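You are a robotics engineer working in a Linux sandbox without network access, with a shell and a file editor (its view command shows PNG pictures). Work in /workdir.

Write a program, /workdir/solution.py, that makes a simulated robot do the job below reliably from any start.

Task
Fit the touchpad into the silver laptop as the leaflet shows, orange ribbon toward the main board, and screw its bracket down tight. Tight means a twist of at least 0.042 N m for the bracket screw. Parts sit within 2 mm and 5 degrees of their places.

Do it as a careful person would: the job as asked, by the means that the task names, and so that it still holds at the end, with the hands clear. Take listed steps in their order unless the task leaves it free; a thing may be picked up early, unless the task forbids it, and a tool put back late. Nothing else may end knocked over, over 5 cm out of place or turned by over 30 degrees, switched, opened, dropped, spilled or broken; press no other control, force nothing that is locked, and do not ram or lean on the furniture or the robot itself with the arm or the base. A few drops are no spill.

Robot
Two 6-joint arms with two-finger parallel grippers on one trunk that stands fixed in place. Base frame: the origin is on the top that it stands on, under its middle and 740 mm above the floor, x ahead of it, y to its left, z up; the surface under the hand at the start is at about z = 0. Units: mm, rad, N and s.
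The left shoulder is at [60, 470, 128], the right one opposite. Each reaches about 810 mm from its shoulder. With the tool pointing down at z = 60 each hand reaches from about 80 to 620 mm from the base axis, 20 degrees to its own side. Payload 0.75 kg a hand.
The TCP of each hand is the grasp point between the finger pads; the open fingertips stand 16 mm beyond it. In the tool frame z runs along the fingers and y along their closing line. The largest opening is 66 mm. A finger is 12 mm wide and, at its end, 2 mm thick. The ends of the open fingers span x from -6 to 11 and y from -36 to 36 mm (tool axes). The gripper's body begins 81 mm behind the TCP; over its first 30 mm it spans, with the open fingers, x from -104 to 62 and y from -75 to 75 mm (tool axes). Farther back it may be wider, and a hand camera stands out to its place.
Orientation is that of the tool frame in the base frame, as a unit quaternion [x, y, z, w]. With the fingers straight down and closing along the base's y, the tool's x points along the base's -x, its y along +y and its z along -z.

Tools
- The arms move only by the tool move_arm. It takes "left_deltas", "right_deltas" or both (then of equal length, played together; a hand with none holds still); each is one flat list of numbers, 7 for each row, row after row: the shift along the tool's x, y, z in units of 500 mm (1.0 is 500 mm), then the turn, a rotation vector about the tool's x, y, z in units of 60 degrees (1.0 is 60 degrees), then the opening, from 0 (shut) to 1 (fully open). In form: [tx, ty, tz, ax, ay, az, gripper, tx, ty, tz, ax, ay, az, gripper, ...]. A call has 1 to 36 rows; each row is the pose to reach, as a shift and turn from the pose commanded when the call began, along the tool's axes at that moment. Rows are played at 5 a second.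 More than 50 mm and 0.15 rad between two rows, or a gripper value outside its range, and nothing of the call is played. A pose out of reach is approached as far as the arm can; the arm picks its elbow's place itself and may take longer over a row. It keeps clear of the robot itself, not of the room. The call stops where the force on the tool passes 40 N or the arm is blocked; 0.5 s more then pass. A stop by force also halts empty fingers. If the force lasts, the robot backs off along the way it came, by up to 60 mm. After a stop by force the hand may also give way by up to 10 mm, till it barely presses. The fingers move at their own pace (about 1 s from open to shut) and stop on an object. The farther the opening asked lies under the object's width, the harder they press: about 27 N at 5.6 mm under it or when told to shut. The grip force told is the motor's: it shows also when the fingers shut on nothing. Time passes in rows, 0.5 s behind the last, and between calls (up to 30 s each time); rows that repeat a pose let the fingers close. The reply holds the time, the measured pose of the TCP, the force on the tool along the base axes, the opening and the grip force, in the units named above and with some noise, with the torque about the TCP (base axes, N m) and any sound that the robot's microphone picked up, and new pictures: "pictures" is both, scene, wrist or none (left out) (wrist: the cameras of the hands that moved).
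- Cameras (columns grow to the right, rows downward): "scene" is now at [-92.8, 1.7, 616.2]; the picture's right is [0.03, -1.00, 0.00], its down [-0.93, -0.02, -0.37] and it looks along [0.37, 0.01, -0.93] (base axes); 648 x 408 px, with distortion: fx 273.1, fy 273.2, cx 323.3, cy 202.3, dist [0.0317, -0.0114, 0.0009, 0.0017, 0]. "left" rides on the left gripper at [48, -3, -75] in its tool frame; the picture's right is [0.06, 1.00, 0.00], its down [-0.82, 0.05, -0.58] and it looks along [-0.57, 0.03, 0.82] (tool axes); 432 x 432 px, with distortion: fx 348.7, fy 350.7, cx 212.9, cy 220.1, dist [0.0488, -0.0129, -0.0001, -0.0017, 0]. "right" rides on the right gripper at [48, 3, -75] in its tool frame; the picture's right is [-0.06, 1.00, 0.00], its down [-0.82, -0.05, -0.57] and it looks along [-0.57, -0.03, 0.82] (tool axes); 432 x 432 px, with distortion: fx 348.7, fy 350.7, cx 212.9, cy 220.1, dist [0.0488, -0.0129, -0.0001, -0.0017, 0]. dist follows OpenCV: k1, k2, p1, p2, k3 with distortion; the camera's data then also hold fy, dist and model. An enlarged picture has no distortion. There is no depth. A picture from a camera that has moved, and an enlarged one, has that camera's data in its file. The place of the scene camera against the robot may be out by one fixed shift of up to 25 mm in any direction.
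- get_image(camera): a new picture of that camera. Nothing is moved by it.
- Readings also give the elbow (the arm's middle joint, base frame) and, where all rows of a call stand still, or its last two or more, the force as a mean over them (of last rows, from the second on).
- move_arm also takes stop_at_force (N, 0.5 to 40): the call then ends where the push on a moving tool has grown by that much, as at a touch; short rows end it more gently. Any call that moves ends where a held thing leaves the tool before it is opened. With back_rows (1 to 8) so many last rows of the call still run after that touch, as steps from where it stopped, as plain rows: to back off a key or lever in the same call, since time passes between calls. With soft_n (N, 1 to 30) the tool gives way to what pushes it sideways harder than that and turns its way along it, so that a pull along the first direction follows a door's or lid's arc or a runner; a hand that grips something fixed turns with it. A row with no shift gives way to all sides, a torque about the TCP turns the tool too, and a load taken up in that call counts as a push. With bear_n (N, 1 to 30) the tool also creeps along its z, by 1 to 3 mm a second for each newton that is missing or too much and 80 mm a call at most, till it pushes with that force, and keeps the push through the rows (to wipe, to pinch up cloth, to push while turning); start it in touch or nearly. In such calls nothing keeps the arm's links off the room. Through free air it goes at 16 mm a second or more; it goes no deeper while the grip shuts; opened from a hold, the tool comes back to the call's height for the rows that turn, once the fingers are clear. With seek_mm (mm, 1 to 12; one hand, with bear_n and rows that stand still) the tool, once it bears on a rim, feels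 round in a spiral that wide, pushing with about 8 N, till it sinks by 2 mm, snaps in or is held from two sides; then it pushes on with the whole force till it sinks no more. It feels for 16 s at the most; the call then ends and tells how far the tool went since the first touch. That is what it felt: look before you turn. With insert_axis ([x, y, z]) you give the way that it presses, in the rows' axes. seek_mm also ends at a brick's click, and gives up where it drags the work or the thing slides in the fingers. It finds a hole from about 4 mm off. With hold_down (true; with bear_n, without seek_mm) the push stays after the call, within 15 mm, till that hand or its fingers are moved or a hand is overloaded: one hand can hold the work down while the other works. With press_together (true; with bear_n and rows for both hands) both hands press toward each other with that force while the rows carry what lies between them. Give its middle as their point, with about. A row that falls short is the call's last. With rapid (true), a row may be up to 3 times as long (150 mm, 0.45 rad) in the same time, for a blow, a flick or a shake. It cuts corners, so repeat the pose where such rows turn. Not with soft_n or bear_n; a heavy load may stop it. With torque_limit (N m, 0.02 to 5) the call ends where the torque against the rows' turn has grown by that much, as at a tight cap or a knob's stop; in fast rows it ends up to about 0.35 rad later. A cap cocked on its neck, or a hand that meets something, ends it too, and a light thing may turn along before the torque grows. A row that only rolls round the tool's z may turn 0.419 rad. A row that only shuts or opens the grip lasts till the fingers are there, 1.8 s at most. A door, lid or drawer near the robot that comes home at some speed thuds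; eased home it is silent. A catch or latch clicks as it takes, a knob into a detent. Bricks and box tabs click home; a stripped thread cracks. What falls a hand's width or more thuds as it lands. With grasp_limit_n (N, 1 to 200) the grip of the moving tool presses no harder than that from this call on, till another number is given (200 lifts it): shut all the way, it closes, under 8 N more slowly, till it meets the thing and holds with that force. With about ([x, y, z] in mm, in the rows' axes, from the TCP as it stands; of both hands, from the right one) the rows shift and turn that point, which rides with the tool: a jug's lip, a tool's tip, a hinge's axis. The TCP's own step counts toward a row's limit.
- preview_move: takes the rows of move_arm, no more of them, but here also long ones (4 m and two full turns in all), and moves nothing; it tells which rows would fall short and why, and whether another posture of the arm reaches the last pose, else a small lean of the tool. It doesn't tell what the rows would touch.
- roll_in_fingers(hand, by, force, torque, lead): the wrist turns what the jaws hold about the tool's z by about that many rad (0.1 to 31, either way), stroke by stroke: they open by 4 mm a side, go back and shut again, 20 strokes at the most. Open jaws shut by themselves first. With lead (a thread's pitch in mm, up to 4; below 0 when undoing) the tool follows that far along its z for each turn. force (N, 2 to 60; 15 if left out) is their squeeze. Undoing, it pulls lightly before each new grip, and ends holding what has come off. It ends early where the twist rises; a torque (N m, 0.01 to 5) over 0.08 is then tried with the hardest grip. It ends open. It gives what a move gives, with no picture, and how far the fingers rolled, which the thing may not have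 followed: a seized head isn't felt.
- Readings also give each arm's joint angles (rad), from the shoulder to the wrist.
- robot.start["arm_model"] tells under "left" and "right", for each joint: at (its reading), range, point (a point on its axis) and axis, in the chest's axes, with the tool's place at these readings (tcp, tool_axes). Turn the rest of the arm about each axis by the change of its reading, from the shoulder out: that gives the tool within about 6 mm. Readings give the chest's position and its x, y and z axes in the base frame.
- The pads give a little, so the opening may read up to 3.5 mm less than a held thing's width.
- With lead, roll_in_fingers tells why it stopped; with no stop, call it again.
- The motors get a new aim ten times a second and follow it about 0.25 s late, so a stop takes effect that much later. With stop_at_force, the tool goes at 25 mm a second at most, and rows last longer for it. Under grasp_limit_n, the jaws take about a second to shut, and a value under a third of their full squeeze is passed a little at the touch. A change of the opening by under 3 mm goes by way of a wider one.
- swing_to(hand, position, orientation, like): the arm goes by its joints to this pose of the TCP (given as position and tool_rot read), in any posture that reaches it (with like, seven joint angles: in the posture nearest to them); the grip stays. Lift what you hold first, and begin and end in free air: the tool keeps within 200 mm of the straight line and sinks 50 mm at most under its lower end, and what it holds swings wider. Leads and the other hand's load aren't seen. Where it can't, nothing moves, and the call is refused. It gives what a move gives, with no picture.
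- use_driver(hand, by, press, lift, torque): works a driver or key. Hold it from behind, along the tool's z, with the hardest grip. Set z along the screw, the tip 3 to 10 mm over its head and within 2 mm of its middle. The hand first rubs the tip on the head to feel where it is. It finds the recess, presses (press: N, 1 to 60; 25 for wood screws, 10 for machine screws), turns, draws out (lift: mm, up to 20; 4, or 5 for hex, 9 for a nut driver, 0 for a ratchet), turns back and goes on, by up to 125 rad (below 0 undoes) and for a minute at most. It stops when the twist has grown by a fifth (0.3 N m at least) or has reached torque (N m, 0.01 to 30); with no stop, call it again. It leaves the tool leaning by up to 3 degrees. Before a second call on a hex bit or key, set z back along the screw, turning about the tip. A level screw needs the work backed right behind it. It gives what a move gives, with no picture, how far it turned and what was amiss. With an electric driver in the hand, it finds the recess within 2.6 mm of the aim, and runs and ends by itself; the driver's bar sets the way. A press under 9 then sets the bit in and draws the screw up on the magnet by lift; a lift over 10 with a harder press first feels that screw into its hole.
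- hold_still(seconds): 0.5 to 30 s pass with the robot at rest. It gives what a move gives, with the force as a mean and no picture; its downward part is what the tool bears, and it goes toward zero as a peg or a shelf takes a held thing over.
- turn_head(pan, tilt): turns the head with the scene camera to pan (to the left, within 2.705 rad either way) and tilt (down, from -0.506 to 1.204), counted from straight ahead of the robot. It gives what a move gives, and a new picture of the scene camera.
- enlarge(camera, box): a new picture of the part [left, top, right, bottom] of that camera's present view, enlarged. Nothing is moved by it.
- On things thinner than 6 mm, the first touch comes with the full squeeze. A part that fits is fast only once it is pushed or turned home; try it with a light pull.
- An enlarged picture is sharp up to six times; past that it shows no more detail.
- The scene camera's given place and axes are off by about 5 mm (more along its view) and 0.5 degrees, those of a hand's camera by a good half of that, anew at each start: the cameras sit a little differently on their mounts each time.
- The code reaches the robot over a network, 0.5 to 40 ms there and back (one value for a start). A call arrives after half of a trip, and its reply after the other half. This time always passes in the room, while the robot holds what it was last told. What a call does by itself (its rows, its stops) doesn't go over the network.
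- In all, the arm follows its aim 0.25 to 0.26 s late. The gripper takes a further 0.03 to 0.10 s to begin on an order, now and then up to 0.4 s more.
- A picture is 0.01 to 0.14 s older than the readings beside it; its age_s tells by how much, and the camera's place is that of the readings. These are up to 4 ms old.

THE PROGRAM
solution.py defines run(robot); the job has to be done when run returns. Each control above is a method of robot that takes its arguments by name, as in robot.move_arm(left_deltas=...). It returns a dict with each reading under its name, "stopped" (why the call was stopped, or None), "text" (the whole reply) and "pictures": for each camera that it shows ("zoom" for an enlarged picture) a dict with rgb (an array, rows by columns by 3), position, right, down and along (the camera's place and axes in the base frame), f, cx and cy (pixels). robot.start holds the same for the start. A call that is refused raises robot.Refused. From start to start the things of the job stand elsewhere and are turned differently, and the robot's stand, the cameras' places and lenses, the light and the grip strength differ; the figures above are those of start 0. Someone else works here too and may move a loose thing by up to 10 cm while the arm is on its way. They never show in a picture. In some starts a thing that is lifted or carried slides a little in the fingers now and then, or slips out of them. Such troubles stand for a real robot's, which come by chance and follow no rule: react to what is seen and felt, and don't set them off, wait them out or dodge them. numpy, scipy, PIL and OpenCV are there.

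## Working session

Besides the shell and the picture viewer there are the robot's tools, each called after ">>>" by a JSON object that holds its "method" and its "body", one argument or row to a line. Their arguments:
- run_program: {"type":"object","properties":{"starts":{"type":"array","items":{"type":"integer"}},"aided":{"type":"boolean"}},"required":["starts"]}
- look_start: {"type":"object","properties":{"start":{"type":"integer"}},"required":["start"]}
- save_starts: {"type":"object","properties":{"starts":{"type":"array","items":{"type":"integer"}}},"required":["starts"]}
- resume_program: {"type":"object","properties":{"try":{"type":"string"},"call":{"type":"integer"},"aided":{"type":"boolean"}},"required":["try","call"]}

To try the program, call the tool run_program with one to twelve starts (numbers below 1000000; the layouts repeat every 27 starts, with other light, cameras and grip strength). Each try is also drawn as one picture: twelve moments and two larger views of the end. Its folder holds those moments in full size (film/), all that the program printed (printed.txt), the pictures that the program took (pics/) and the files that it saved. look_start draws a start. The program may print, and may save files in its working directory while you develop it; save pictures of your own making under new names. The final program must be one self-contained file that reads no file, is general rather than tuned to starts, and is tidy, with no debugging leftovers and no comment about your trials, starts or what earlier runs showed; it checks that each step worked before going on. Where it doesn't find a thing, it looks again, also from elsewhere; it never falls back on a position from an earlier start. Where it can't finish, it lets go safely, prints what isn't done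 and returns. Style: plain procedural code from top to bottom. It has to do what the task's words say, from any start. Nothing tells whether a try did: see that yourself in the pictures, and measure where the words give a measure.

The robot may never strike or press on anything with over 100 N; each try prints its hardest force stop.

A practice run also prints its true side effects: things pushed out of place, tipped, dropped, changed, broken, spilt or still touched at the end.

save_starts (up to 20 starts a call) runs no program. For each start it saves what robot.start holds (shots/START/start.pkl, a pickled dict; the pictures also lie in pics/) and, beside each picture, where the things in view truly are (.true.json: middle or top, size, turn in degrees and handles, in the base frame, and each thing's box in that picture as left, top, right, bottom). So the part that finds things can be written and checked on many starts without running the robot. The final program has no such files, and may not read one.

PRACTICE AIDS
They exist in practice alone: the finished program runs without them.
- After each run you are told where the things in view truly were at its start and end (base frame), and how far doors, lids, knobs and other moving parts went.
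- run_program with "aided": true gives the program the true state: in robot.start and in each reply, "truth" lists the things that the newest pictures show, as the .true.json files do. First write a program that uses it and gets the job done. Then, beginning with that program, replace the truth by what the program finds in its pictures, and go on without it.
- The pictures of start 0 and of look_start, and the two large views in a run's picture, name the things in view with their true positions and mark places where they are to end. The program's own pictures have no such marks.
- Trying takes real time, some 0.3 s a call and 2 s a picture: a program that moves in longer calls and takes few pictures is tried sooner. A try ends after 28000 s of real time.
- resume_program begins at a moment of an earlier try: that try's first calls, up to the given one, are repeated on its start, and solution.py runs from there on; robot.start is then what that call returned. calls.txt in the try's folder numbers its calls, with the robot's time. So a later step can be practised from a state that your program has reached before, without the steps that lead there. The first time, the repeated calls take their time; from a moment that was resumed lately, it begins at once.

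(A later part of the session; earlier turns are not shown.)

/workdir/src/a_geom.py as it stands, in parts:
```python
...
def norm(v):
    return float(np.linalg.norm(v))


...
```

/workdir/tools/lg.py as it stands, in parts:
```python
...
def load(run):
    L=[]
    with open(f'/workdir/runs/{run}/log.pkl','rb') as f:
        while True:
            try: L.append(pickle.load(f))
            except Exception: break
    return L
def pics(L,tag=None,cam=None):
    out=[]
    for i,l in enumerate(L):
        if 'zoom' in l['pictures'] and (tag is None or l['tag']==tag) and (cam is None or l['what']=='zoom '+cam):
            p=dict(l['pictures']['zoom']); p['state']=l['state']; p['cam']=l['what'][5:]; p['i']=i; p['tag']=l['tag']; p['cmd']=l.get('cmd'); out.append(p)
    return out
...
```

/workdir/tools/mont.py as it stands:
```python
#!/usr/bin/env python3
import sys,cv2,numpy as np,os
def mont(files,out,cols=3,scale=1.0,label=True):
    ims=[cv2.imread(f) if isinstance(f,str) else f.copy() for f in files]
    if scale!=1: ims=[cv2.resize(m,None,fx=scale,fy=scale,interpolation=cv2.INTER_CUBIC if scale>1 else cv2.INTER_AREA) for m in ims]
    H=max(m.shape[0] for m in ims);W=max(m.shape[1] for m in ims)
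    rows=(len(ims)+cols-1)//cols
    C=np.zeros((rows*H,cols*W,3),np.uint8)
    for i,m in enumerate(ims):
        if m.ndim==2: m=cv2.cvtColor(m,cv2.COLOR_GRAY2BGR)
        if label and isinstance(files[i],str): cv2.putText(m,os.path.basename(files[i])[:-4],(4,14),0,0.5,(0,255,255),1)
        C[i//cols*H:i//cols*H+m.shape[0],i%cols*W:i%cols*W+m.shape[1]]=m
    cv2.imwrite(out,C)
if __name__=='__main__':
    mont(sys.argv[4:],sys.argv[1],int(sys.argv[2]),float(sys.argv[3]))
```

```bash
cd /workdir; cat tools/lg.py tools/vz.py; cat /tmp/t3.py; ls /tmp/*.py; tail -n 80 solution.py
```

```text
import pickle,sys,os,glob,numpy as np,cv2
sys.path.insert(0,'/workdir/tools')
from mont import mont
from plot import plot
from scipy.spatial.transform import Rotation as Rot
np.set_printoptions(suppress=True,linewidth=200,precision=3)
def load(run):
    L=[]
    with open(f'/workdir/runs/{run}/log.pkl','rb') as f:
        while True:
            try: L.append(pickle.load(f))
            except Exception: break
    return L
def pics(L,tag=None,cam=None):
    out=[]
    for i,l in enumerate(L):
        if 'zoom' in l['pictures'] and (tag is None or l['tag']==tag) and (cam is None or l['what']=='zoom '+cam):
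            p=dict(l['pictures']['zoom']); p['state']=l['state']; p['cam']=l['what'][5:]; p['i']=i; p['tag']=l['tag']; p['cmd']=l.get('cmd'); out.append(p)
    return out
def bgr(p): return np.ascontiguousarray(p['rgb'][:,:,::-1])
from tools.lg import *
for f in sorted(glob.glob('/workdir/src/[a-w]_*.py')): exec(compile(open(f).read(),f,'exec'))
def campose(p):
    T=np.eye(4); U,_,V=np.linalg.svd(np.c_[p['right'],p['down'],p['along']]); T[:3,:3]=U@V; T[:3,3]=p['position']; return T
def draw(view,items,k=2,raw=None):
    im=np.clip(view['rgb'][:,:,::-1] if raw is None else raw[:,:,::-1],0,255).astype('u1').copy()
    e=cv2.morphologyEx(view['clear'],cv2.MORPH_GRADIENT,np.ones((2,2),'u1'))>0; im[e]=(255,128,0)
    im=cv2.resize(im,None,fx=k,fy=k,interpolation=cv2.INTER_CUBIC)
    for o,T in items:
        _,px,n,d,s=lay_out(view,o,T)
        for p,ok,dd in zip(px,s,d):
            if abs(p).max()<5000: cv2.circle(im,tuple(int(v) for v in (((p+.5)*k-.5)*8).round()),8,((0,0,255) if dd<1 else (0,255,255)) if ok else (255,0,255),-1,cv2.LINE_AA,3)
    return im
from scipy.optimize import least_squares
def bundle(views,Ts,build,par,free,rounds=3,span=3,slack=[30]*3+[.2]*3,priors=None,reach=0.5,minshare=.5):
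    par=dict(par)
    for r in range(rounds):
        H=np.zeros((len(free),)*2); g=np.zeros(len(free)); allr=[]
        for i,v in enumerate(views):
            vs=v if isinstance(v,list) else [v]
            pr=None if priors is None else priors[i]
            Ts[i],sh,_=fit([(v,build(par,v)) for v in vs],Ts[i],slack,reach,pr)
            if sh<minshare: continue
            A=[np.zeros((6,len(free)))];B=[np.diag(2/np.array(slack))];R=[np.zeros(6) if pr is None else 2*gap(np.eye(4),inv(Ts[i])@pr)/slack]
            for v in vs:
                o=build(par,v); os_=[build({**par,k:par[k]+1e-4},v) for k in free]
                pts,px,n,d,s=lay_out(v,o,Ts[i])
                sc=v['f']/np.median(project(v,apply(Ts[i],pts))[1])
                off=find_edges(v,px,n,o[:,9:12],max(span,span*sc/6)); ok=s&np.isfinite(off)&(d<2.5)
                sg=np.hypot(max(.35,.04*sc)*span/3,d)[ok]; res=off[ok]/sg; w=1/np.sqrt(1+(res/2)**2)/sg
                def dv(P,T): return ((project(v,apply(T,P))[0]-px)*n).sum(1)[ok]
                A.append(np.array([dv(pts+(q[:,:3]-o[:,:3] if len(q)==len(o) else 0),Ts[i])/1e-4 for q in os_]).T*w[:,None])
                B.append(np.array([dv(pts,Ts[i]@pose(e[:3],e[3:]))/1e-5 for e in np.eye(6)*1e-5]).T*w[:,None]); R.append(off[ok]*w); allr.append(off[ok])
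            A,B,R=np.vstack(A),np.vstack(B),np.concatenate(R)
            Q=np.linalg.qr(B)[0]; A-=Q@(Q.T@A); H+=A.T@A; g+=A.T@R
        H+=np.eye(len(free)); dlt=np.linalg.solve(H,g)
        for k,x in zip(free,dlt): par[k]+=x
    sd=np.sqrt(np.diag(np.linalg.inv(H)))
    print('mad px %.3f'%np.median(np.abs(np.concatenate(allr))),' '.join(f'{k}={par[k]:.2f}({s:.2f})' for k,s in zip(free,sd)))
    return par
def tool(s,h):
    return pose(s[h+'_position'],Rot.from_quat(s[h+'_tool_rot']).as_rotvec())
def fuse(ch,s,h):
    q=np.array(s[h+'_joint angles'])[JOINTS]; T,J=forward(ch,q); w=1/np.array([.06]*3+[.0008]*3)
    A=np.vstack([J*w[:,None],np.eye(6)/.0006]); return q+np.linalg.lstsq(A,np.r_[gap(T,tool(s,h))*w,np.zeros(6)],rcond=None)[0],J,q
def table(L,ch,h):
    D=[]
    for l in L:
        if h+'_position' not in l: continue
        q,J,qr=fuse(ch,l,h); C=np.eye(4);C[:3,3],C[:3,:3]=l['cmd'][h]; qc=backward(ch,C,q)
        D.append((np.full(6,l['t']),qc,q,J.T@np.r_[np.array(l[h+'_wrist_force'])/1000,l[h+'_moment']],qr))
    return np.array(D)
from tools.vz import *
MT=pickle.load(open('/tmp/MT.pkl','rb'))
def pad(p,v=None):
    w=p['w']
    fr=np.vstack([rectangle(p['x0']-w,p['x1']+w,p['y0']-w,p['y1']+w,0,LIGHT,cut=1.1),rectangle(p['x0']+w,p['x1']-w,p['y0']+w,p['y1']-w,0,-LIGHT,cut=1.1)])
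    ou=rectangle(-48,48,-p['b'],p['b'],0,GREEN,1.0,cut=2.1)
    o=np.vstack([fr,ou]); o=o[(np.abs(o[:,0])>13)|(o[:,1]<0)]
    return np.vstack([o,line((-p['ox'],26.5,p['oz']),(-p['ox'],22,p['oz']),WARM),line((p['ox'],22,p['oz']),(p['ox'],26.5,p['oz']),WARM),line((8,p['oy'],p['oz']),(-8,p['oy'],p['oz']),WARM),
      line((-10,p['cy'],p['oz']),(10,p['cy'],p['oz']),LIGHT),line((-p['cx'],19.5,p['oz']),(-p['cx'],15.5,p['oz']),LIGHT),line((p['cx'],15.5,p['oz']),(p['cx'],19.5,p['oz']),LIGHT)])
def bracket(p,v=None):
    t=1.2
    o=rectangle(-64,64,-p['b'],p['b'],0,LIGHT,t); o=o[np.abs(o[:,0])>46]
    return np.vstack([o]+[circle(x*p['X'],0,0,p['R'],LIGHT,t,36,True) for x in(-1,0,1)]+[circle(x*p['hx'],y*p['hy'],0,p['r'] if y else p['r0'],LIGHT,t,16,True) for x in (-1,1) for y in(-1,0,1)])
def rack(p,v=None):
    return np.vstack([rectangle(-65,65,-p['b'],p['b'],0,WARM,10)]+[circle(x*p['d'],p['y'],p['z'],p['r'],-LIGHT,4) for x in (-1.5,-.5,.5,1.5)])
ims=[]
for n,f,par,z in (('green touchpad',pad,dict(w=.4,x0=-29.2,x1=39.2,y0=-21.3,y1=21.3,b=27,ox=9,oy=27,oz=.3,cy=15,cx=11),16),('touchpad bracket',bracket,dict(b=20,X=26,R=9,hx=58,hy=14,r=2,r0=2),13.2),('screw rack',rack,dict(b=20,d=32.5,y=0,z=7.5,r=3.4),10)):
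    V=[];Ts=[];o=f(par);out=[]
    for r in ('007_start0','007_start2','007_start3','007_start9'):
        L=load(r); t={t['name']:t for t in L[1]['truth']}[n]
        for p in pics(L,n):
            h=p['cam'];ch=read_chain(L[0],h);M0,M,dq=MT[r,h]
            q=backward(ch,campose(p)@inv(M0),np.array(p['state'][h+'_joint angles'])[JOINTS])
            v=make_view(p,forward(ch,q+dq)[0]@M)
            cv2.fillPoly(v['clear'],[np.array([[0,140],[105,115],[118,185],[10,432],[0,432]]),np.array([[432,140],[320,115],[308,185],[400,432],[432,432]])],0)
            T0=at(*t['centre'][:2],z,np.radians(t['yaw']))
            T,sc=search(v,o,T0,15,np.radians(np.arange(-3,4,3)),1.0)
            T,sh,I=fit([(v,o)],T,[30]*3+[.2]*3,3)
            print(n,r,'%.2f/%.2f'%(sc,sh),(gap(T0,T)*[1,1,1,57,57,57]).round(1))
            V.append(v);Ts.append(T)
    par=bundle(V,Ts,f,par,list(par),5)
    ims.append(draw(V[1],[(f(par),Ts[1])],2.5)[:900,250:800])
mont(ims,'/tmp/a.png',3)
/tmp/t.py
/tmp/t2.py
/tmp/t3.py
    beyond = arm["lag"][:, 0] + arm["lag"][:, 1] * np.clip(steps * len(path) / 0.0008, -1, 1)
    reply = send(arm, [forward(arm["chain"], angles)[0] for angles in path + beyond], **options)
    if learn and not reply["stopped"]:
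        learn_lag(arm, before, path[-1])
    return reply


def move(arm, goal, speed=150.0, **options):
    """Takes the fingertips to a pose along a straight line, at up to speed (mm/s)."""
    start = tip(arm)
    way = gap(start, goal)
    count = int(np.ceil(1.5 * max(norm(way[:3]) / (speed * 0.2), norm(way[3:]) / 0.1, 0.1)))
    if count > 36:
        move(arm, pose(start[:3, 3] + way[:3] / 2, turn_of(pose(turn=way[3:] / 2) @ start)), speed, **options)
        return move(arm, goal, speed, **options)
    path = [arm["angles"]]
    for part in np.arange(1, count + 1) / count:
        part = part ** 2 * (3 - 2 * part)
        between = pose(start[:3, 3] + part * way[:3], turn_of(pose(turn=part * way[3:]) @ start))
        path.append(angles_for(arm, between, path[-1]))
    return follow(arm, path[1:], **options)


def settle(arm, goal, across=0.3, height=0.4, turn=0.012, point=(0, 0, 0), tries=25):
    """Nudges the arm until a point that rides with the fingertips rests at its goal. Tells whether it does."""
    for _ in range(tries):
        now = tip(arm)
        miss = gap(now @ pose(point), goal @ pose(point))
        if norm(miss[:2]) < across and abs(miss[2]) < height and np.abs(miss[3:]).max() < turn:
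            return True
        tool, jacobian = forward(arm["chain"], arm["angles"] + arm["offset"][:6])
        jacobian[:3] += np.cross(jacobian[3:].T, tool[:3, :3] @ np.add(point, (0, 0, FINGERTIP))).T
        step = np.linalg.solve(jacobian, miss)
        step[3:] *= np.abs(step[3:]) > 0.6 * turn
        step[:3] = np.linalg.solve(jacobian[:3, :3], miss[:3] - jacobian[:3, 3:] @ step[3:])
        follow(arm, [arm["angles"] + step])
    return False


import pickle as _pk, time as _tm
TAG={'tag':None,'n':0,'t0':_tm.time(),'state':{},'arms':{}}
class Spy:
    def __init__(s,robot):
        s._r=robot; s.start=robot.start; s.Refused=robot.Refused; s._log('start',{},robot.start)
    def _log(s,name,kw,r):
        TAG['state'].update({k:v for k,v in r.items() if k not in('pictures','truth','text','arm_model')})
        if 'truth' in r: TAG['truth']=r['truth']
        d=dict(r); d['what']=('zoom '+kw['camera']) if name=='enlarge' else name; d['kw']=kw; d['tag']=TAG['tag']; d['state']=dict(TAG['state']); d['n']=TAG['n']; d.setdefault('pictures',{})
        d['arms']={h:{k:v for k,v in a.items() if k not in('robot','reply','lens')} for h,a in TAG['arms'].items()}
        d['real']=_tm.time()-TAG['t0']
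        with open('log.pkl','ab') as f: _pk.dump(d,f)
    def __getattr__(s,name):
        def call(**kw):
            r=getattr(s._r,name)(**kw); TAG['n']+=1; s._log(name,kw,r); return r
        return call
def dbg(*a):
    with open('dbg.txt','a') as f: print('[%d %.0fs]'%(TAG['n'],TAG['state'].get('t',0)),*[np.round(x,2) if isinstance(x,(float,np.ndarray)) else x for x in a],file=f)
np.set_printoptions(suppress=True,linewidth=200)
DEG=np.array([1,1,1,57.3,57.3,57.3])
_make_arm=make_arm
def make_arm(robot,hand):
    a=_make_arm(robot,hand); TAG['arms'][hand]=a; return a
def run(robot):
    robot=Spy(robot)
    Lf,A=make_arm(robot,'left'),make_arm(robot,'right')
    move(Lf,at(250,367,220)@DOWN)
    move(A,at(200,-150,230)@DOWN)
    base=at(140,-28,70,np.pi/2)@DOWN
    move(A,at(z=50)@base); move(A,base)
    q0=backward(A['chain'],A['aim'],A['angles'])
    F=lambda q:forward(A['chain'],q)[0]
    def rec(): dbg(TAG['tag'],((A['angles']-q0)*1000).round(1),A['reply']['right_position'])
    TAG['tag']='E1'
    for i in range(14): send(A,[F(q0)]); rec()
    TAG['tag']='E2'; d=np.array([20,-45,-40,40,40,40])/1000
    for i in range(12): send(A,[F(q0+d),F(q0+d),F(q0+d/2),F(q0)]); rec()
    TAG['tag']='E3'
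    for i in range(12): send(A,[F(q0+d),F(q0+d),F(q0+d/2),F(q0+d/4),F(q0+d/8),F(q0+d/16),F(q0),F(q0),F(q0)]); rec()
    TAG['tag']='E4'
    for i in range(8): send(A,[F(q0)]*12); rec()
```

View /workdir/start0/pics/000_scene.png

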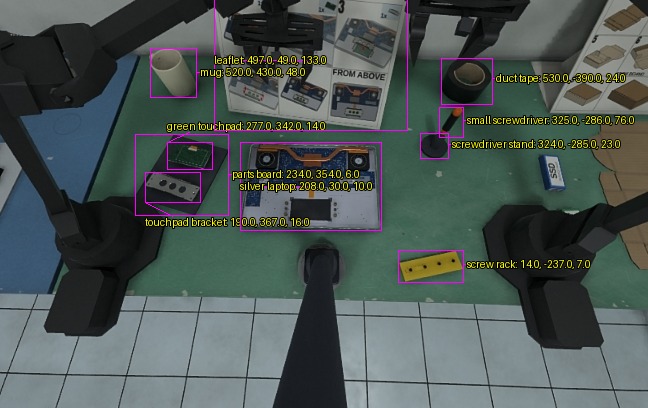

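```bash
cd /workdir; cat /tmp/t2.py | head -70; cat tools/mont.py; python3 - <<'E'
from tools.vz import *
L=load('007_start0')
for l in L:
    print(l['n'],l['what'],l['tag'],list(l['pictures']),l['kw'].get('box',''),end=' | ')
print()
print(L[1]['truth'])
P=pics(L)
sel=[]
for t in ('scene_seat','seat','tips','green touchpad','touchpad bracket','screw rack','screwzoom','scene_small screwdriver'):
    p=pics(L,t)
    if p: sel.append(cv2.resize(bgr(p[0]),(432,432)) if bgr(p[0]).shape[1]==432 else cv2.copyMakeBorder(cv2.resize(bgr(p[0]),(432,274)),0,158,0,0,0))
mont(sel,'/tmp/a.png',4)
E
```

```text
from tools.vz import *
res=pickle.load(open('/tmp/seatfits.pkl','rb'))
def tool(s,h):
    return pose(s[h+'_position'],Rot.from_quat(s[h+'_tool_rot']).as_rotvec())
MT={}
for r in ('007_start0','007_start2','007_start3','007_start9'):
    L=load(r)
    for h in ('left','right'):
        ch=read_chain(L[0],h)
        D=[x for x in res if x[0]==r and x[1]['cam']==h]
        Ms=[inv(tool(p['state'],h))@campose(p) for _,p,_,_,_ in D]
        g=np.array([gap(Ms[0],M) for M in Ms]); m=g.mean(0); M0=pose(Ms[0][:3,3]+m[:3],turn_of(pose(turn=m[3:])@Ms[0]))
        qs=[backward(ch,campose(p)@inv(M0),np.array(p['state'][h+'_joint angles'])[JOINTS]) for _,p,_,_,_ in D]
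        def resid(x,raw=False):
            M=M0@pose(x[6:9],x[9:12]); S=at(x[12],30,x[13],-np.pi/2)
            e=np.array([gap(forward(ch,q+x[:6])[0]@at(z=16),S@inv(d[2])@inv(M)@at(z=16)) for q,d in zip(qs,D)])
            if raw: return e*[1,1,1,57.3,57.3,57.3]
            return np.r_[(e/[.3,.3,.3,.003,.003,.003]).ravel(),x[:6]/.05,x[6:9]/2.5,x[9:12]/.005,(x[12]-140)/.3,(x[13]-8)/5]
        x=least_squares(resid,np.r_[np.zeros(12),140,8],x_scale='jac').x
        e=resid(x,True)
        MT[r,h]=(M0,M0@pose(x[6:9],x[9:12]),x[:6])
pickle.dump(MT,open('/tmp/MT.pkl','wb'))
#!/usr/bin/env python3
import sys,cv2,numpy as np,os
def mont(files,out,cols=3,scale=1.0,label=True):
    ims=[cv2.imread(f) if isinstance(f,str) else f.copy() for f in files]
    if scale!=1: ims=[cv2.resize(m,None,fx=scale,fy=scale,interpolation=cv2.INTER_CUBIC if scale>1 else cv2.INTER_AREA) for m in ims]
    H=max(m.shape[0] for m in ims);W=max(m.shape[1] for m in ims)
    rows=(len(ims)+cols-1)//cols
    C=np.zeros((rows*H,cols*W,3),np.uint8)
    for i,m in enumerate(ims):
        if m.ndim==2: m=cv2.cvtColor(m,cv2.COLOR_GRAY2BGR)
        if label and isinstance(files[i],str): cv2.putText(m,os.path.basename(files[i])[:-4],(4,14),0,0.5,(0,255,255),1)
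        C[i//cols*H:i//cols*H+m.shape[0],i%cols*W:i%cols*W+m.shape[1]]=m
    cv2.imwrite(out,C)
if __name__=='__main__':
    mont(sys.argv[4:],sys.argv[1],int(sys.argv[2]),float(sys.argv[3]))Traceback (most recent call last):
  File "<stdin>", line 4, in <module>
KeyError: 'n'
```

View /tmp/a.png

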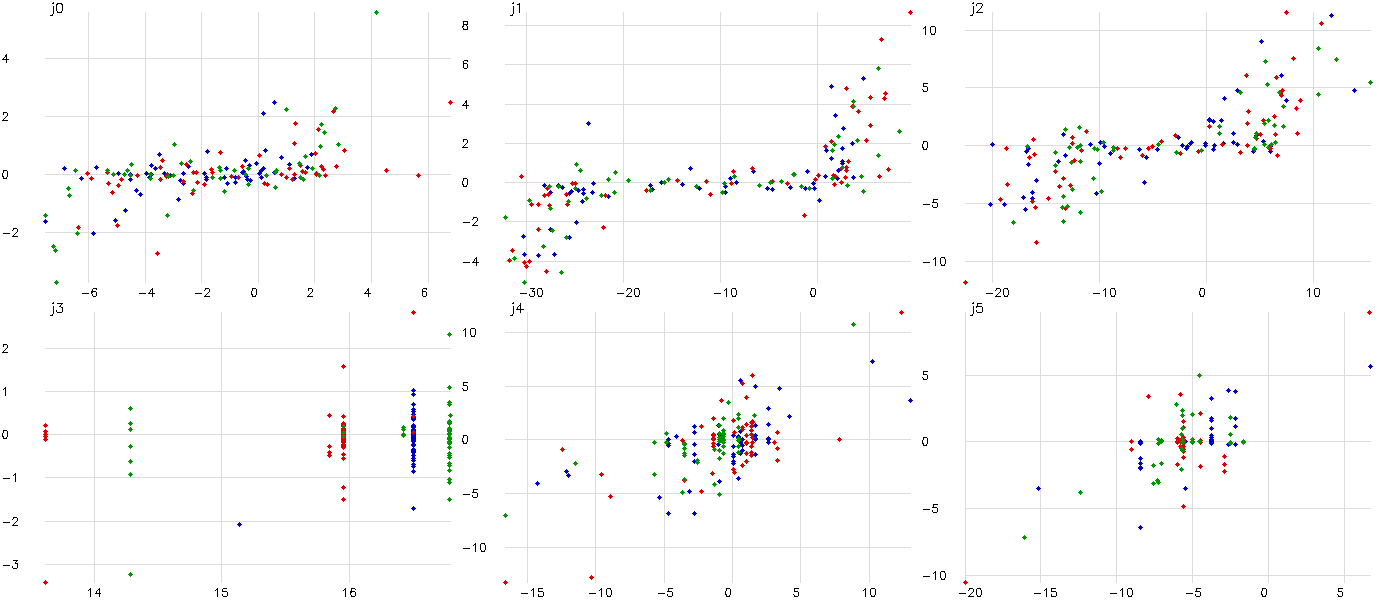

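```bash
cd /workdir; python3 - <<'E'
from tools.vz import *
L=load('007_start0')
print(L[1]['truth'])
print(set(l['tag'] for l in L))
sel=[]
for t in ('scene_seat','seat','tips','green touchpad','touchpad bracket','screw rack','screwzoom','scene_small screwdriver'):
    p=pics(L,t)
    if p: sel.append(cv2.resize(bgr(p[0]),(432,432)) if bgr(p[0]).shape[1]==432 else cv2.copyMakeBorder(cv2.resize(bgr(p[0]),(432,274)),0,158,0,0,0))
mont(sel,'/tmp/a.png',4)
print({k:(v if k!='pictures' else {c:{kk:vv for kk,vv in p.items() if kk!='rgb'} for c,p in v.items()}) for k,v in L[0].items() if k not in ('truth','state','text')})
E
```

```text
[{'name': 'green touchpad', 'centre': [277.0, 342.0, 14.0], 'size': [96.0, 54.0, 4.0], 'yaw': -103.0, 'tilt': 0, 'foot_top_z': [12.0, 16.0]}, {'name': 'touchpad bracket', 'centre': [190.0, 367.0, 16.0], 'size': [128.0, 40.0, 8.0], 'yaw': -108.0, 'tilt': 0, 'foot_top_z': [12.0, 20.0]}, {'name': 'leaflet', 'centre': [497.0, 49.0, 133.0], 'size': [420.0, 193.0, 265.0], 'yaw': -97.0, 'tilt': 0, 'foot_top_z': [0.0, 265.0]}, {'name': 'small screwdriver', 'centre': [325.0, -286.0, 76.0], 'size': [19.0, 19.0, 136.0], 'yaw': -85.0, 'tilt': 1, 'foot_top_z': [8.0, 144.0]}, {'name': 'silver laptop', 'centre': [208.0, 30.0, 10.0], 'size': [325.0, 231.0, 19.0], 'yaw': -90.0, 'tilt': 0, 'foot_top_z': [0.0, 19.0]}, {'name': 'screwdriver stand', 'centre': [324.0, -285.0, 23.0], 'size': [68.0, 66.0, 46.0], 'yaw': -85.0, 'tilt': 0, 'foot_top_z': [0.0, 46.0]}, {'name': 'parts board', 'centre': [234.0, 354.0, 6.0], 'size': [160.0, 190.0, 12.0], 'yaw': -106.0, 'tilt': 0, 'foot_top_z': [0.0, 12.0]}, {'name': 'screw rack', 'centre': [14.0, -237.0, 7.0], 'size': [130.0, 40.0, 13.0], 'yaw': -77.0, 'tilt': 0, 'foot_top_z': [0.0, 13.0]}, {'name': 'duct tape', 'centre': [530.0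, -390.0, 24.0], 'size': [115.0, 115.0, 48.0], 'yaw': -90.0, 'tilt': 0, 'foot_top_z': [0.0, 48.0]}, {'name': 'mug', 'centre': [520.0, 430.0, 48.0], 'size': [116.0, 78.0, 95.0], 'yaw': 60.0, 'tilt': 0, 'foot_top_z': [0.0, 95.0], 'handles': [[547.0, 476.0, 56.0]]}]
{None, 'screw rack', 'scene_lap', 'screwzoom', 'tips', 'touchpad bracket', 'scene_screw rack', 'scene_green touchpad', 'scene_touchpad bracket', 'scene_seat', 'green touchpad', 'seat'}
{'stopped': None, 't': 0.0, 'left_position': [342.7, 81.2, 209.4], 'left_tool_rot': [0.003, 1.0, 0.006, -0.004], 'left_wrist_force': [0.3, -0.4, 0.8], 'left_moment': [0.01, 0.01, 0.02], 'left_gripper_width': 65.9, 'left_gripper_force': 0.0, 'left_joint angles': [0.942, 0.459, 0.0, 0.984, 0.0, 1.714, 0.935], 'left_elbow': [169.2, 318.9, 371.2], 'right_position': [303.1, -181.5, 288.4], 'right_tool_rot': [-0.001, 1.0, -0.006, -0.004], 'right_wrist_force': [0.5, -0.8, 0.0], 'right_moment': [0.04, -0.01, 0.01], 'right_gripper_width': 65.9, 'right_gripper_force': 0.1, 'right_joint angles': [0.871, 0.096, 0.0, 1.248, 0.0, 1.812, 0.867], 'right_elbow': [117.1, -403.0, 421.1], 'chest position': [0.0, -0.2, 128.0], 'chest axes': [[1.0, -0.0002, 0.0], [0.0002, 1.0, 0.0], [0.0, 0.0, 1.0]], 'head pan, tilt': [0.026, 1.19], 'arm_model': {'left': {'at': [0.94213, 0.45815, 0.0, 0.98437, -0.00017, 1.71444, 0.93567], 'range': [[-3.05433, 3.05433], [-1.81514, 1.22173], [0.0, 0.0], [0.03491, 3.10669], [-3.05433, 3.05433], [-1.8326, 2.19911], [-3.05433, 3.05433]], 'point': [[60.0, 470.0, -48.0], [60.0, 470.0, 0.0], [60.0, 470.0, 0.0], [169.4, 319.5, 242.8], [286.1, 159.0, 268.3], [344.4, 78.8, 281.1], [343.4, 80.1, 176.4]], 'axis': [[0.0, 0.0, -1.0], [0.8089, 0.588, 0.0], [0.0, 0.0, 0.0], [0.8089, 0.588, 0.0], [-0.5832, 0.8022, -0.1278], [0.8089, 0.588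, 0.0001], [0.009, -0.0126, 0.9999]], 'slides': [False, False, False, False, False, False, False], 'tcp': [342.7, 81.3, 81.4], 'tool_axes': [[-1.0, 0.0057, 0.0083], [0.0058, 0.9999, 0.0125], [-0.0082, 0.0126, -0.9999]]}, 'right': {'at': [0.87074, 0.09617, 0.0, 1.24826, -0.00017, 1.81235, 0.86778], 'range': [[-3.05433, 3.05433], [-1.81514, 1.22173], [0.0, 0.0], [0.03491, 3.10669], [-3.05433, 3.05433], [-1.8326, 2.19911], [-3.05433, 3.05433]], 'point': [[60.0, -470.0, -48.0], [60.0, -470.0, 0.0], [60.0, -470.0, 0.0], [116.8, -402.6, 292.9], [242.3, -253.6, 337.8], [305.1, -179.0, 360.3], [304.1, -180.3, 255.5]], 'axis': [[0.0, 0.0, 1.0], [-0.7648, 0.6443, 0.0], [0.0, 0.0, 0.0], [-0.7648, 0.6443, 0.0], [0.6279, 0.7453, 0.2244], [-0.7647, 0.6443, -0.0001], [-0.0097, -0.0117, -0.9999]], 'slides': [False, False, False, False, False, False, False], 'tcp': [303.3, -181.4, 160.5], 'tool_axes': [[-1.0, -0.002, 0.0089], [-0.0021, 0.9999, -0.0117], [-0.0089, -0.0117, -0.9999]]}}, 'what': None, 'cmd': {}, 'pictures': {'scene': {'position': array([-92.8,   1.7, 616.2]), 'right': array([ 0.026, -1.   ,  0.   ]), 'down': array([-0.928, -0.024, -0.371]), 'along': array([ 0.371,  0.01 , -0.928]), 'f': 273.1, 'cx': 323.3, 'cy': 202.3, 'fy': 273.2, 'dist': array([ 0.032, -0.011,  0.001,  0.002,  0.   ]), 'model': 'radial', 'age_s': 0.044}, 'right': {'position': array([ 257. , -178.1,  364.1]), 'right': array([ 0.058,  0.998, -0.012]), 'down': array([ 0.823, -0.041,  0.567]), 'along': array([ 0.566, -0.043, -0.823]), 'f': 348.7, 'cx': 212.9, 'cy': 220.1, 'fy': 350.7, 'dist': array([ 0.049, -0.013, -0.   , -0.002,  0.   ]), 'model': 'radial', 'age_s': 0.043}, 'left': {'position': array([295.6,  77.6, 285.4]), 'right': array([-0.054,  0.999,  0.014]), 'down': array([0.822, 0.036, 0.568]), 'along':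 array([ 0.567,  0.042, -0.823]), 'f': 348.7, 'cx': 212.9, 'cy': 220.1, 'fy': 350.7, 'dist': array([ 0.049, -0.013, -0.   , -0.002,  0.   ]), 'model': 'radial', 'age_s': 0.027}}, 'tag': None}
```

View /tmp/a.png

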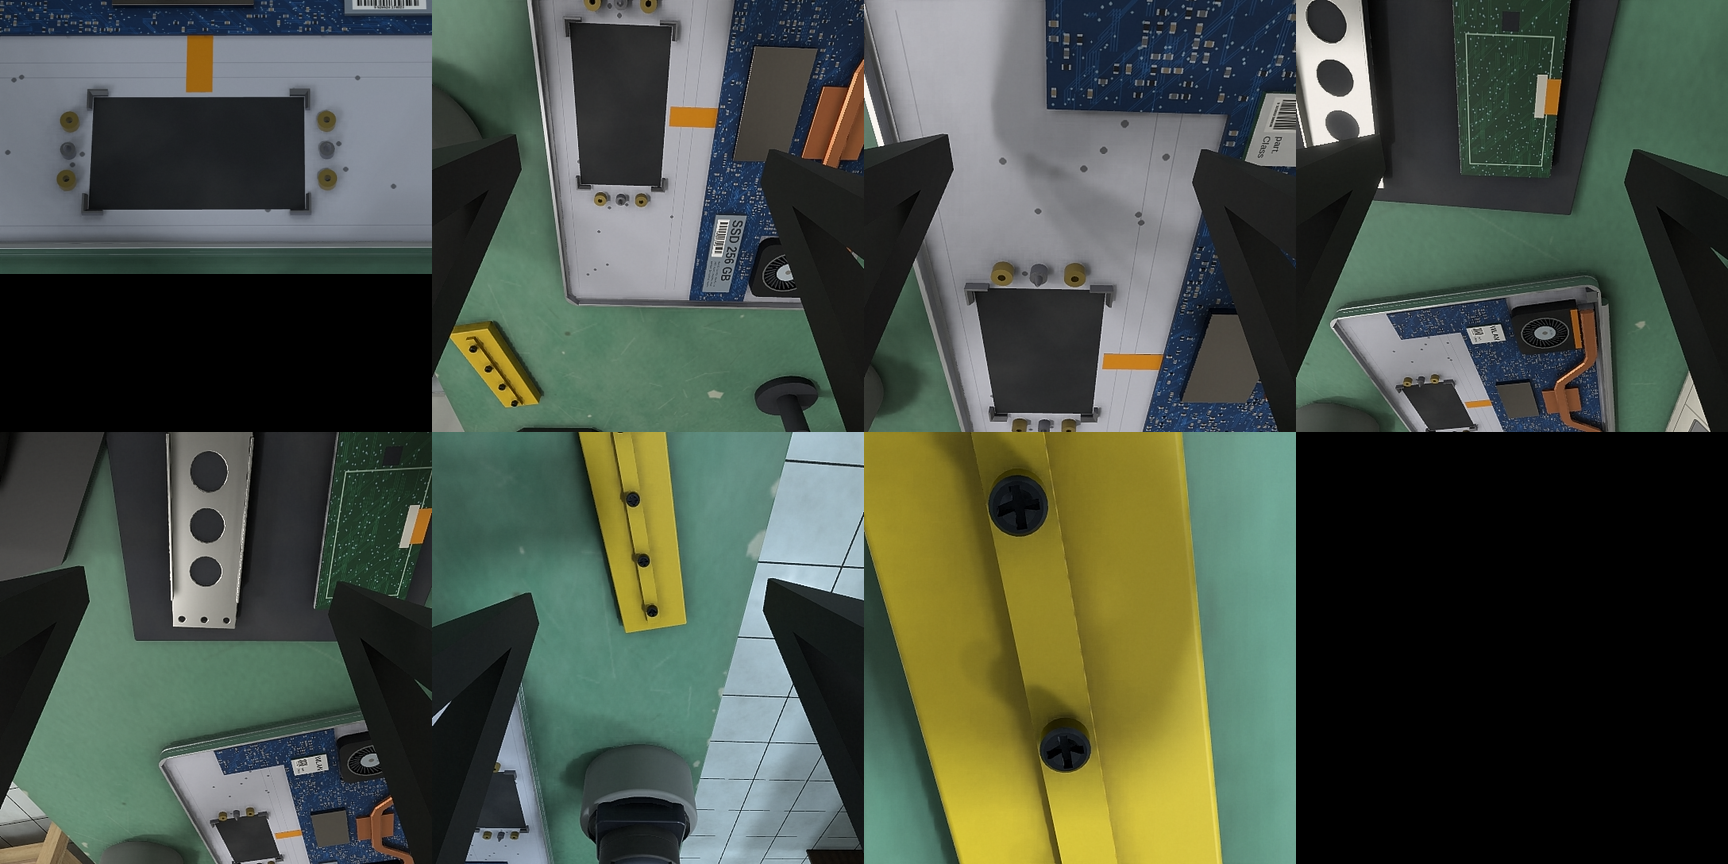

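```bash
cd /workdir; python3 - <<'E'
import json,numpy as np
for s in range(27):
    import glob
    t={}
    for f in glob.glob(f'shots/{s}/pics/*.true.json'):
        d=json.load(open(f)); d=d['things'] if isinstance(d,dict) and 'things' in d else d
        for x in d: t[x['name']]=x
    g=lambda n:(t[n]['centre'][:2]+[t[n]['yaw']]) if n in t else None
    r,d=g('screw rack'),g('screwdriver stand')
    ds=None
    if r and d:
        a=np.radians(r[2]); P=np.array(r[:2])+np.outer([-48,-16,16,48],[np.cos(a),np.sin(a)])
        ds=(np.linalg.norm(P-d[:2],axis=1).min().round(),np.linalg.norm(P,axis=1).min().round(),np.linalg.norm(P-[60,-470],axis=1).min().round())
    print(s,r,d,ds,g('green touchpad'),g('touchpad bracket'))
E
ls runs/010_start3 runs/010_start3/film
```

```text
0 [14.0, -237.0, -77.0] [324.0, -285.0, -85.0] (np.float64(299.0), np.float64(190.0), np.float64(190.0)) [277.0, 342.0, -103.0] [190.0, 367.0, -108.0]
1 [165.0, -234.0, -96.0] [296.0, -268.0, -91.0] (np.float64(134.0), np.float64(252.0), np.float64(213.0)) [228.0, 311.0, -78.0] [139.0, 297.0, -83.0]
2 [44.0, -226.0, -99.0] [281.0, -269.0, -116.0] (np.float64(241.0), np.float64(186.0), np.float64(198.0)) [273.0, 309.0, -106.0] [188.0, 338.0, -111.0]
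3 [87.0, -260.0, -62.0] [326.0, -292.0, -93.0] (np.float64(217.0), np.float64(227.0), np.float64(175.0)) [266.0, 362.0, -85.0] [176.0, 359.0, -90.0]
4 [101.0, -243.0, -65.0] [213.0, -188.0, -78.0] (np.float64(125.0), np.float64(215.0), np.float64(193.0)) [283.0, 310.0, -96.0] [194.0, 324.0, -101.0]
5 [56.0, -257.0, -85.0] [233.0, -257.0, -95.0] (np.float64(176.0), np.float64(216.0), np.float64(165.0)) [308.0, 350.0, -82.0] [219.0, 341.0, -87.0]
6 [39.0, -210.0, -94.0] [231.0, -270.0, -111.0] (np.float64(196.0), np.float64(168.0), np.float64(214.0)) [129.0, 315.0, -88.0] [39.0, 317.0, -93.0]
7 [14.0, -232.0, -89.0] [188.0, -291.0, -87.0] (np.float64(174.0), np.float64(184.0), np.float64(195.0)) [253.0, 315.0, -90.0] [163.0, 320.0, -95.0]
8 [146.0, -264.0, -51.0] [307.0, -276.0, -83.0] (np.float64(133.0), np.float64(255.0), np.float64(205.0)) [266.0, 309.0, -95.0] [177.0, 321.0, -100.0]
9 [135.0, -255.0, -71.0] [329.0, -264.0, -128.0] (np.float64(182.0), np.float64(241.0), np.float64(192.0)) [321.0, 299.0, -97.0] [232.0, 314.0, -102.0]
10 [40.0, -134.0, -97.0] [205.0, -233.0, -70.0] (np.float64(178.0), np.float64(98.0), np.float64(290.0)) [184.0, 296.0, -89.0] [94.0, 298.0, -94.0]
11 [22.0, -252.0, -63.0] [304.0, -240.0, -86.0] (np.float64(266.0), np.float64(209.0), np.float64(176.0)) [280.0, 360.0, -52.0] [206.0, 308.0, -57.0]
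12 [100.0, -294.0, -113.0] [212.0, -287.0, -100.0] (np.float64(100.0), np.float64(277.0), np.float64(134.0)) [304.0, 349.0, -111.0] [222.0, 386.0, -116.0]
13 [95.0, -284.0, -84.0] [254.0, -227.0, -93.0] (np.float64(164.0), np.float64(253.0), np.float64(144.0)) [286.0, 302.0, -106.0] [202.0, 332.0, -111.0]
14 [154.0, -303.0, -86.0] [265.0, -218.0, -57.0] (np.float64(120.0), np.float64(296.0), np.float64(154.0)) [222.0, 318.0, -84.0] [132.0, 314.0, -89.0]
15 [120.0, -258.0, -74.0] [238.0, -278.0, -127.0] (np.float64(108.0), np.float64(237.0), np.float64(181.0)) [286.0, 352.0, -82.0] [196.0, 344.0, -87.0]
16 [171.0, -243.0, -85.0] [302.0, -204.0, -81.0] (np.float64(134.0), np.float64(257.0), np.float64(213.0)) [251.0, 326.0, -73.0] [164.0, 304.0, -78.0]
17 [28.0, -129.0, -117.0] [316.0, -268.0, -66.0] (np.float64(320.0), np.float64(100.0), np.float64(303.0)) [162.0, 310.0, -83.0] [72.0, 303.0, -88.0]
18 [175.0, -215.0, -95.0] [298.0, -266.0, -97.0] (np.float64(127.0), np.float64(245.0), np.float64(235.0)) [254.0, 337.0, -74.0] [166.0, 318.0, -79.0]
19 [10.0, -238.0, -78.0] [197.0, -250.0, -95.0] (np.float64(180.0), np.float64(191.0), np.float64(189.0)) [227.0, 295.0, -87.0] [137.0, 295.0, -92.0]
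20 [95.0, -285.0, -81.0] [225.0, -236.0, -93.0] (np.float64(137.0), np.float64(253.0), np.float64(144.0)) [302.0, 369.0, -59.0] [223.0, 327.0, -64.0]
21 [79.0, -252.0, -62.0] [283.0, -199.0, -117.0] (np.float64(205.0), np.float64(217.0), np.float64(180.0)) [287.0, 302.0, -101.0] [200.0, 325.0, -106.0]
22 [172.0, -268.0, -93.0] [354.0, -251.0, -102.0] (np.float64(181.0), np.float64(281.0), np.float64(189.0)) [108.0, 329.0, -85.0] [18.0, 325.0, -90.0]
23 [104.0, -273.0, -91.0] [230.0, -229.0, -64.0] (np.float64(125.0), np.float64(248.0), np.float64(155.0)) [282.0, 303.0, -87.0] [192.0, 303.0, -92.0]
24 [66.0, -240.0, -92.0] [216.0, -279.0, -77.0] (np.float64(152.0), np.float64(204.0), np.float64(182.0)) [194.0, 298.0, -90.0] [104.0, 303.0, -95.0]
25 [83.0, -272.0, -71.0] [190.0, -211.0, -111.0] (np.float64(121.0), np.float64(236.0), np.float64(157.0)) [250.0, 337.0, -79.0] [161.0, 324.0, -84.0]
26 [115.0, -295.0, -102.0] [207.0, -215.0, -100.0] (np.float64(88.0), np.float64(278.0), np.float64(136.0)) [292.0, 357.0, -95.0] [203.0, 370.0, -100.0]
runs/010_start3:
calls.txt
dbg.txt
film
film.png
log.pkl
pics
printed.txt
solution.py

runs/010_start3/film:
00_0s.png
01_7s.png
02_18s.png
03_23s.png
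04_34s.png
05_40s.png
06_54s.png
07_61s.png
08_74s.png
09_80s.png
10_91s.png
11_91s.png
```

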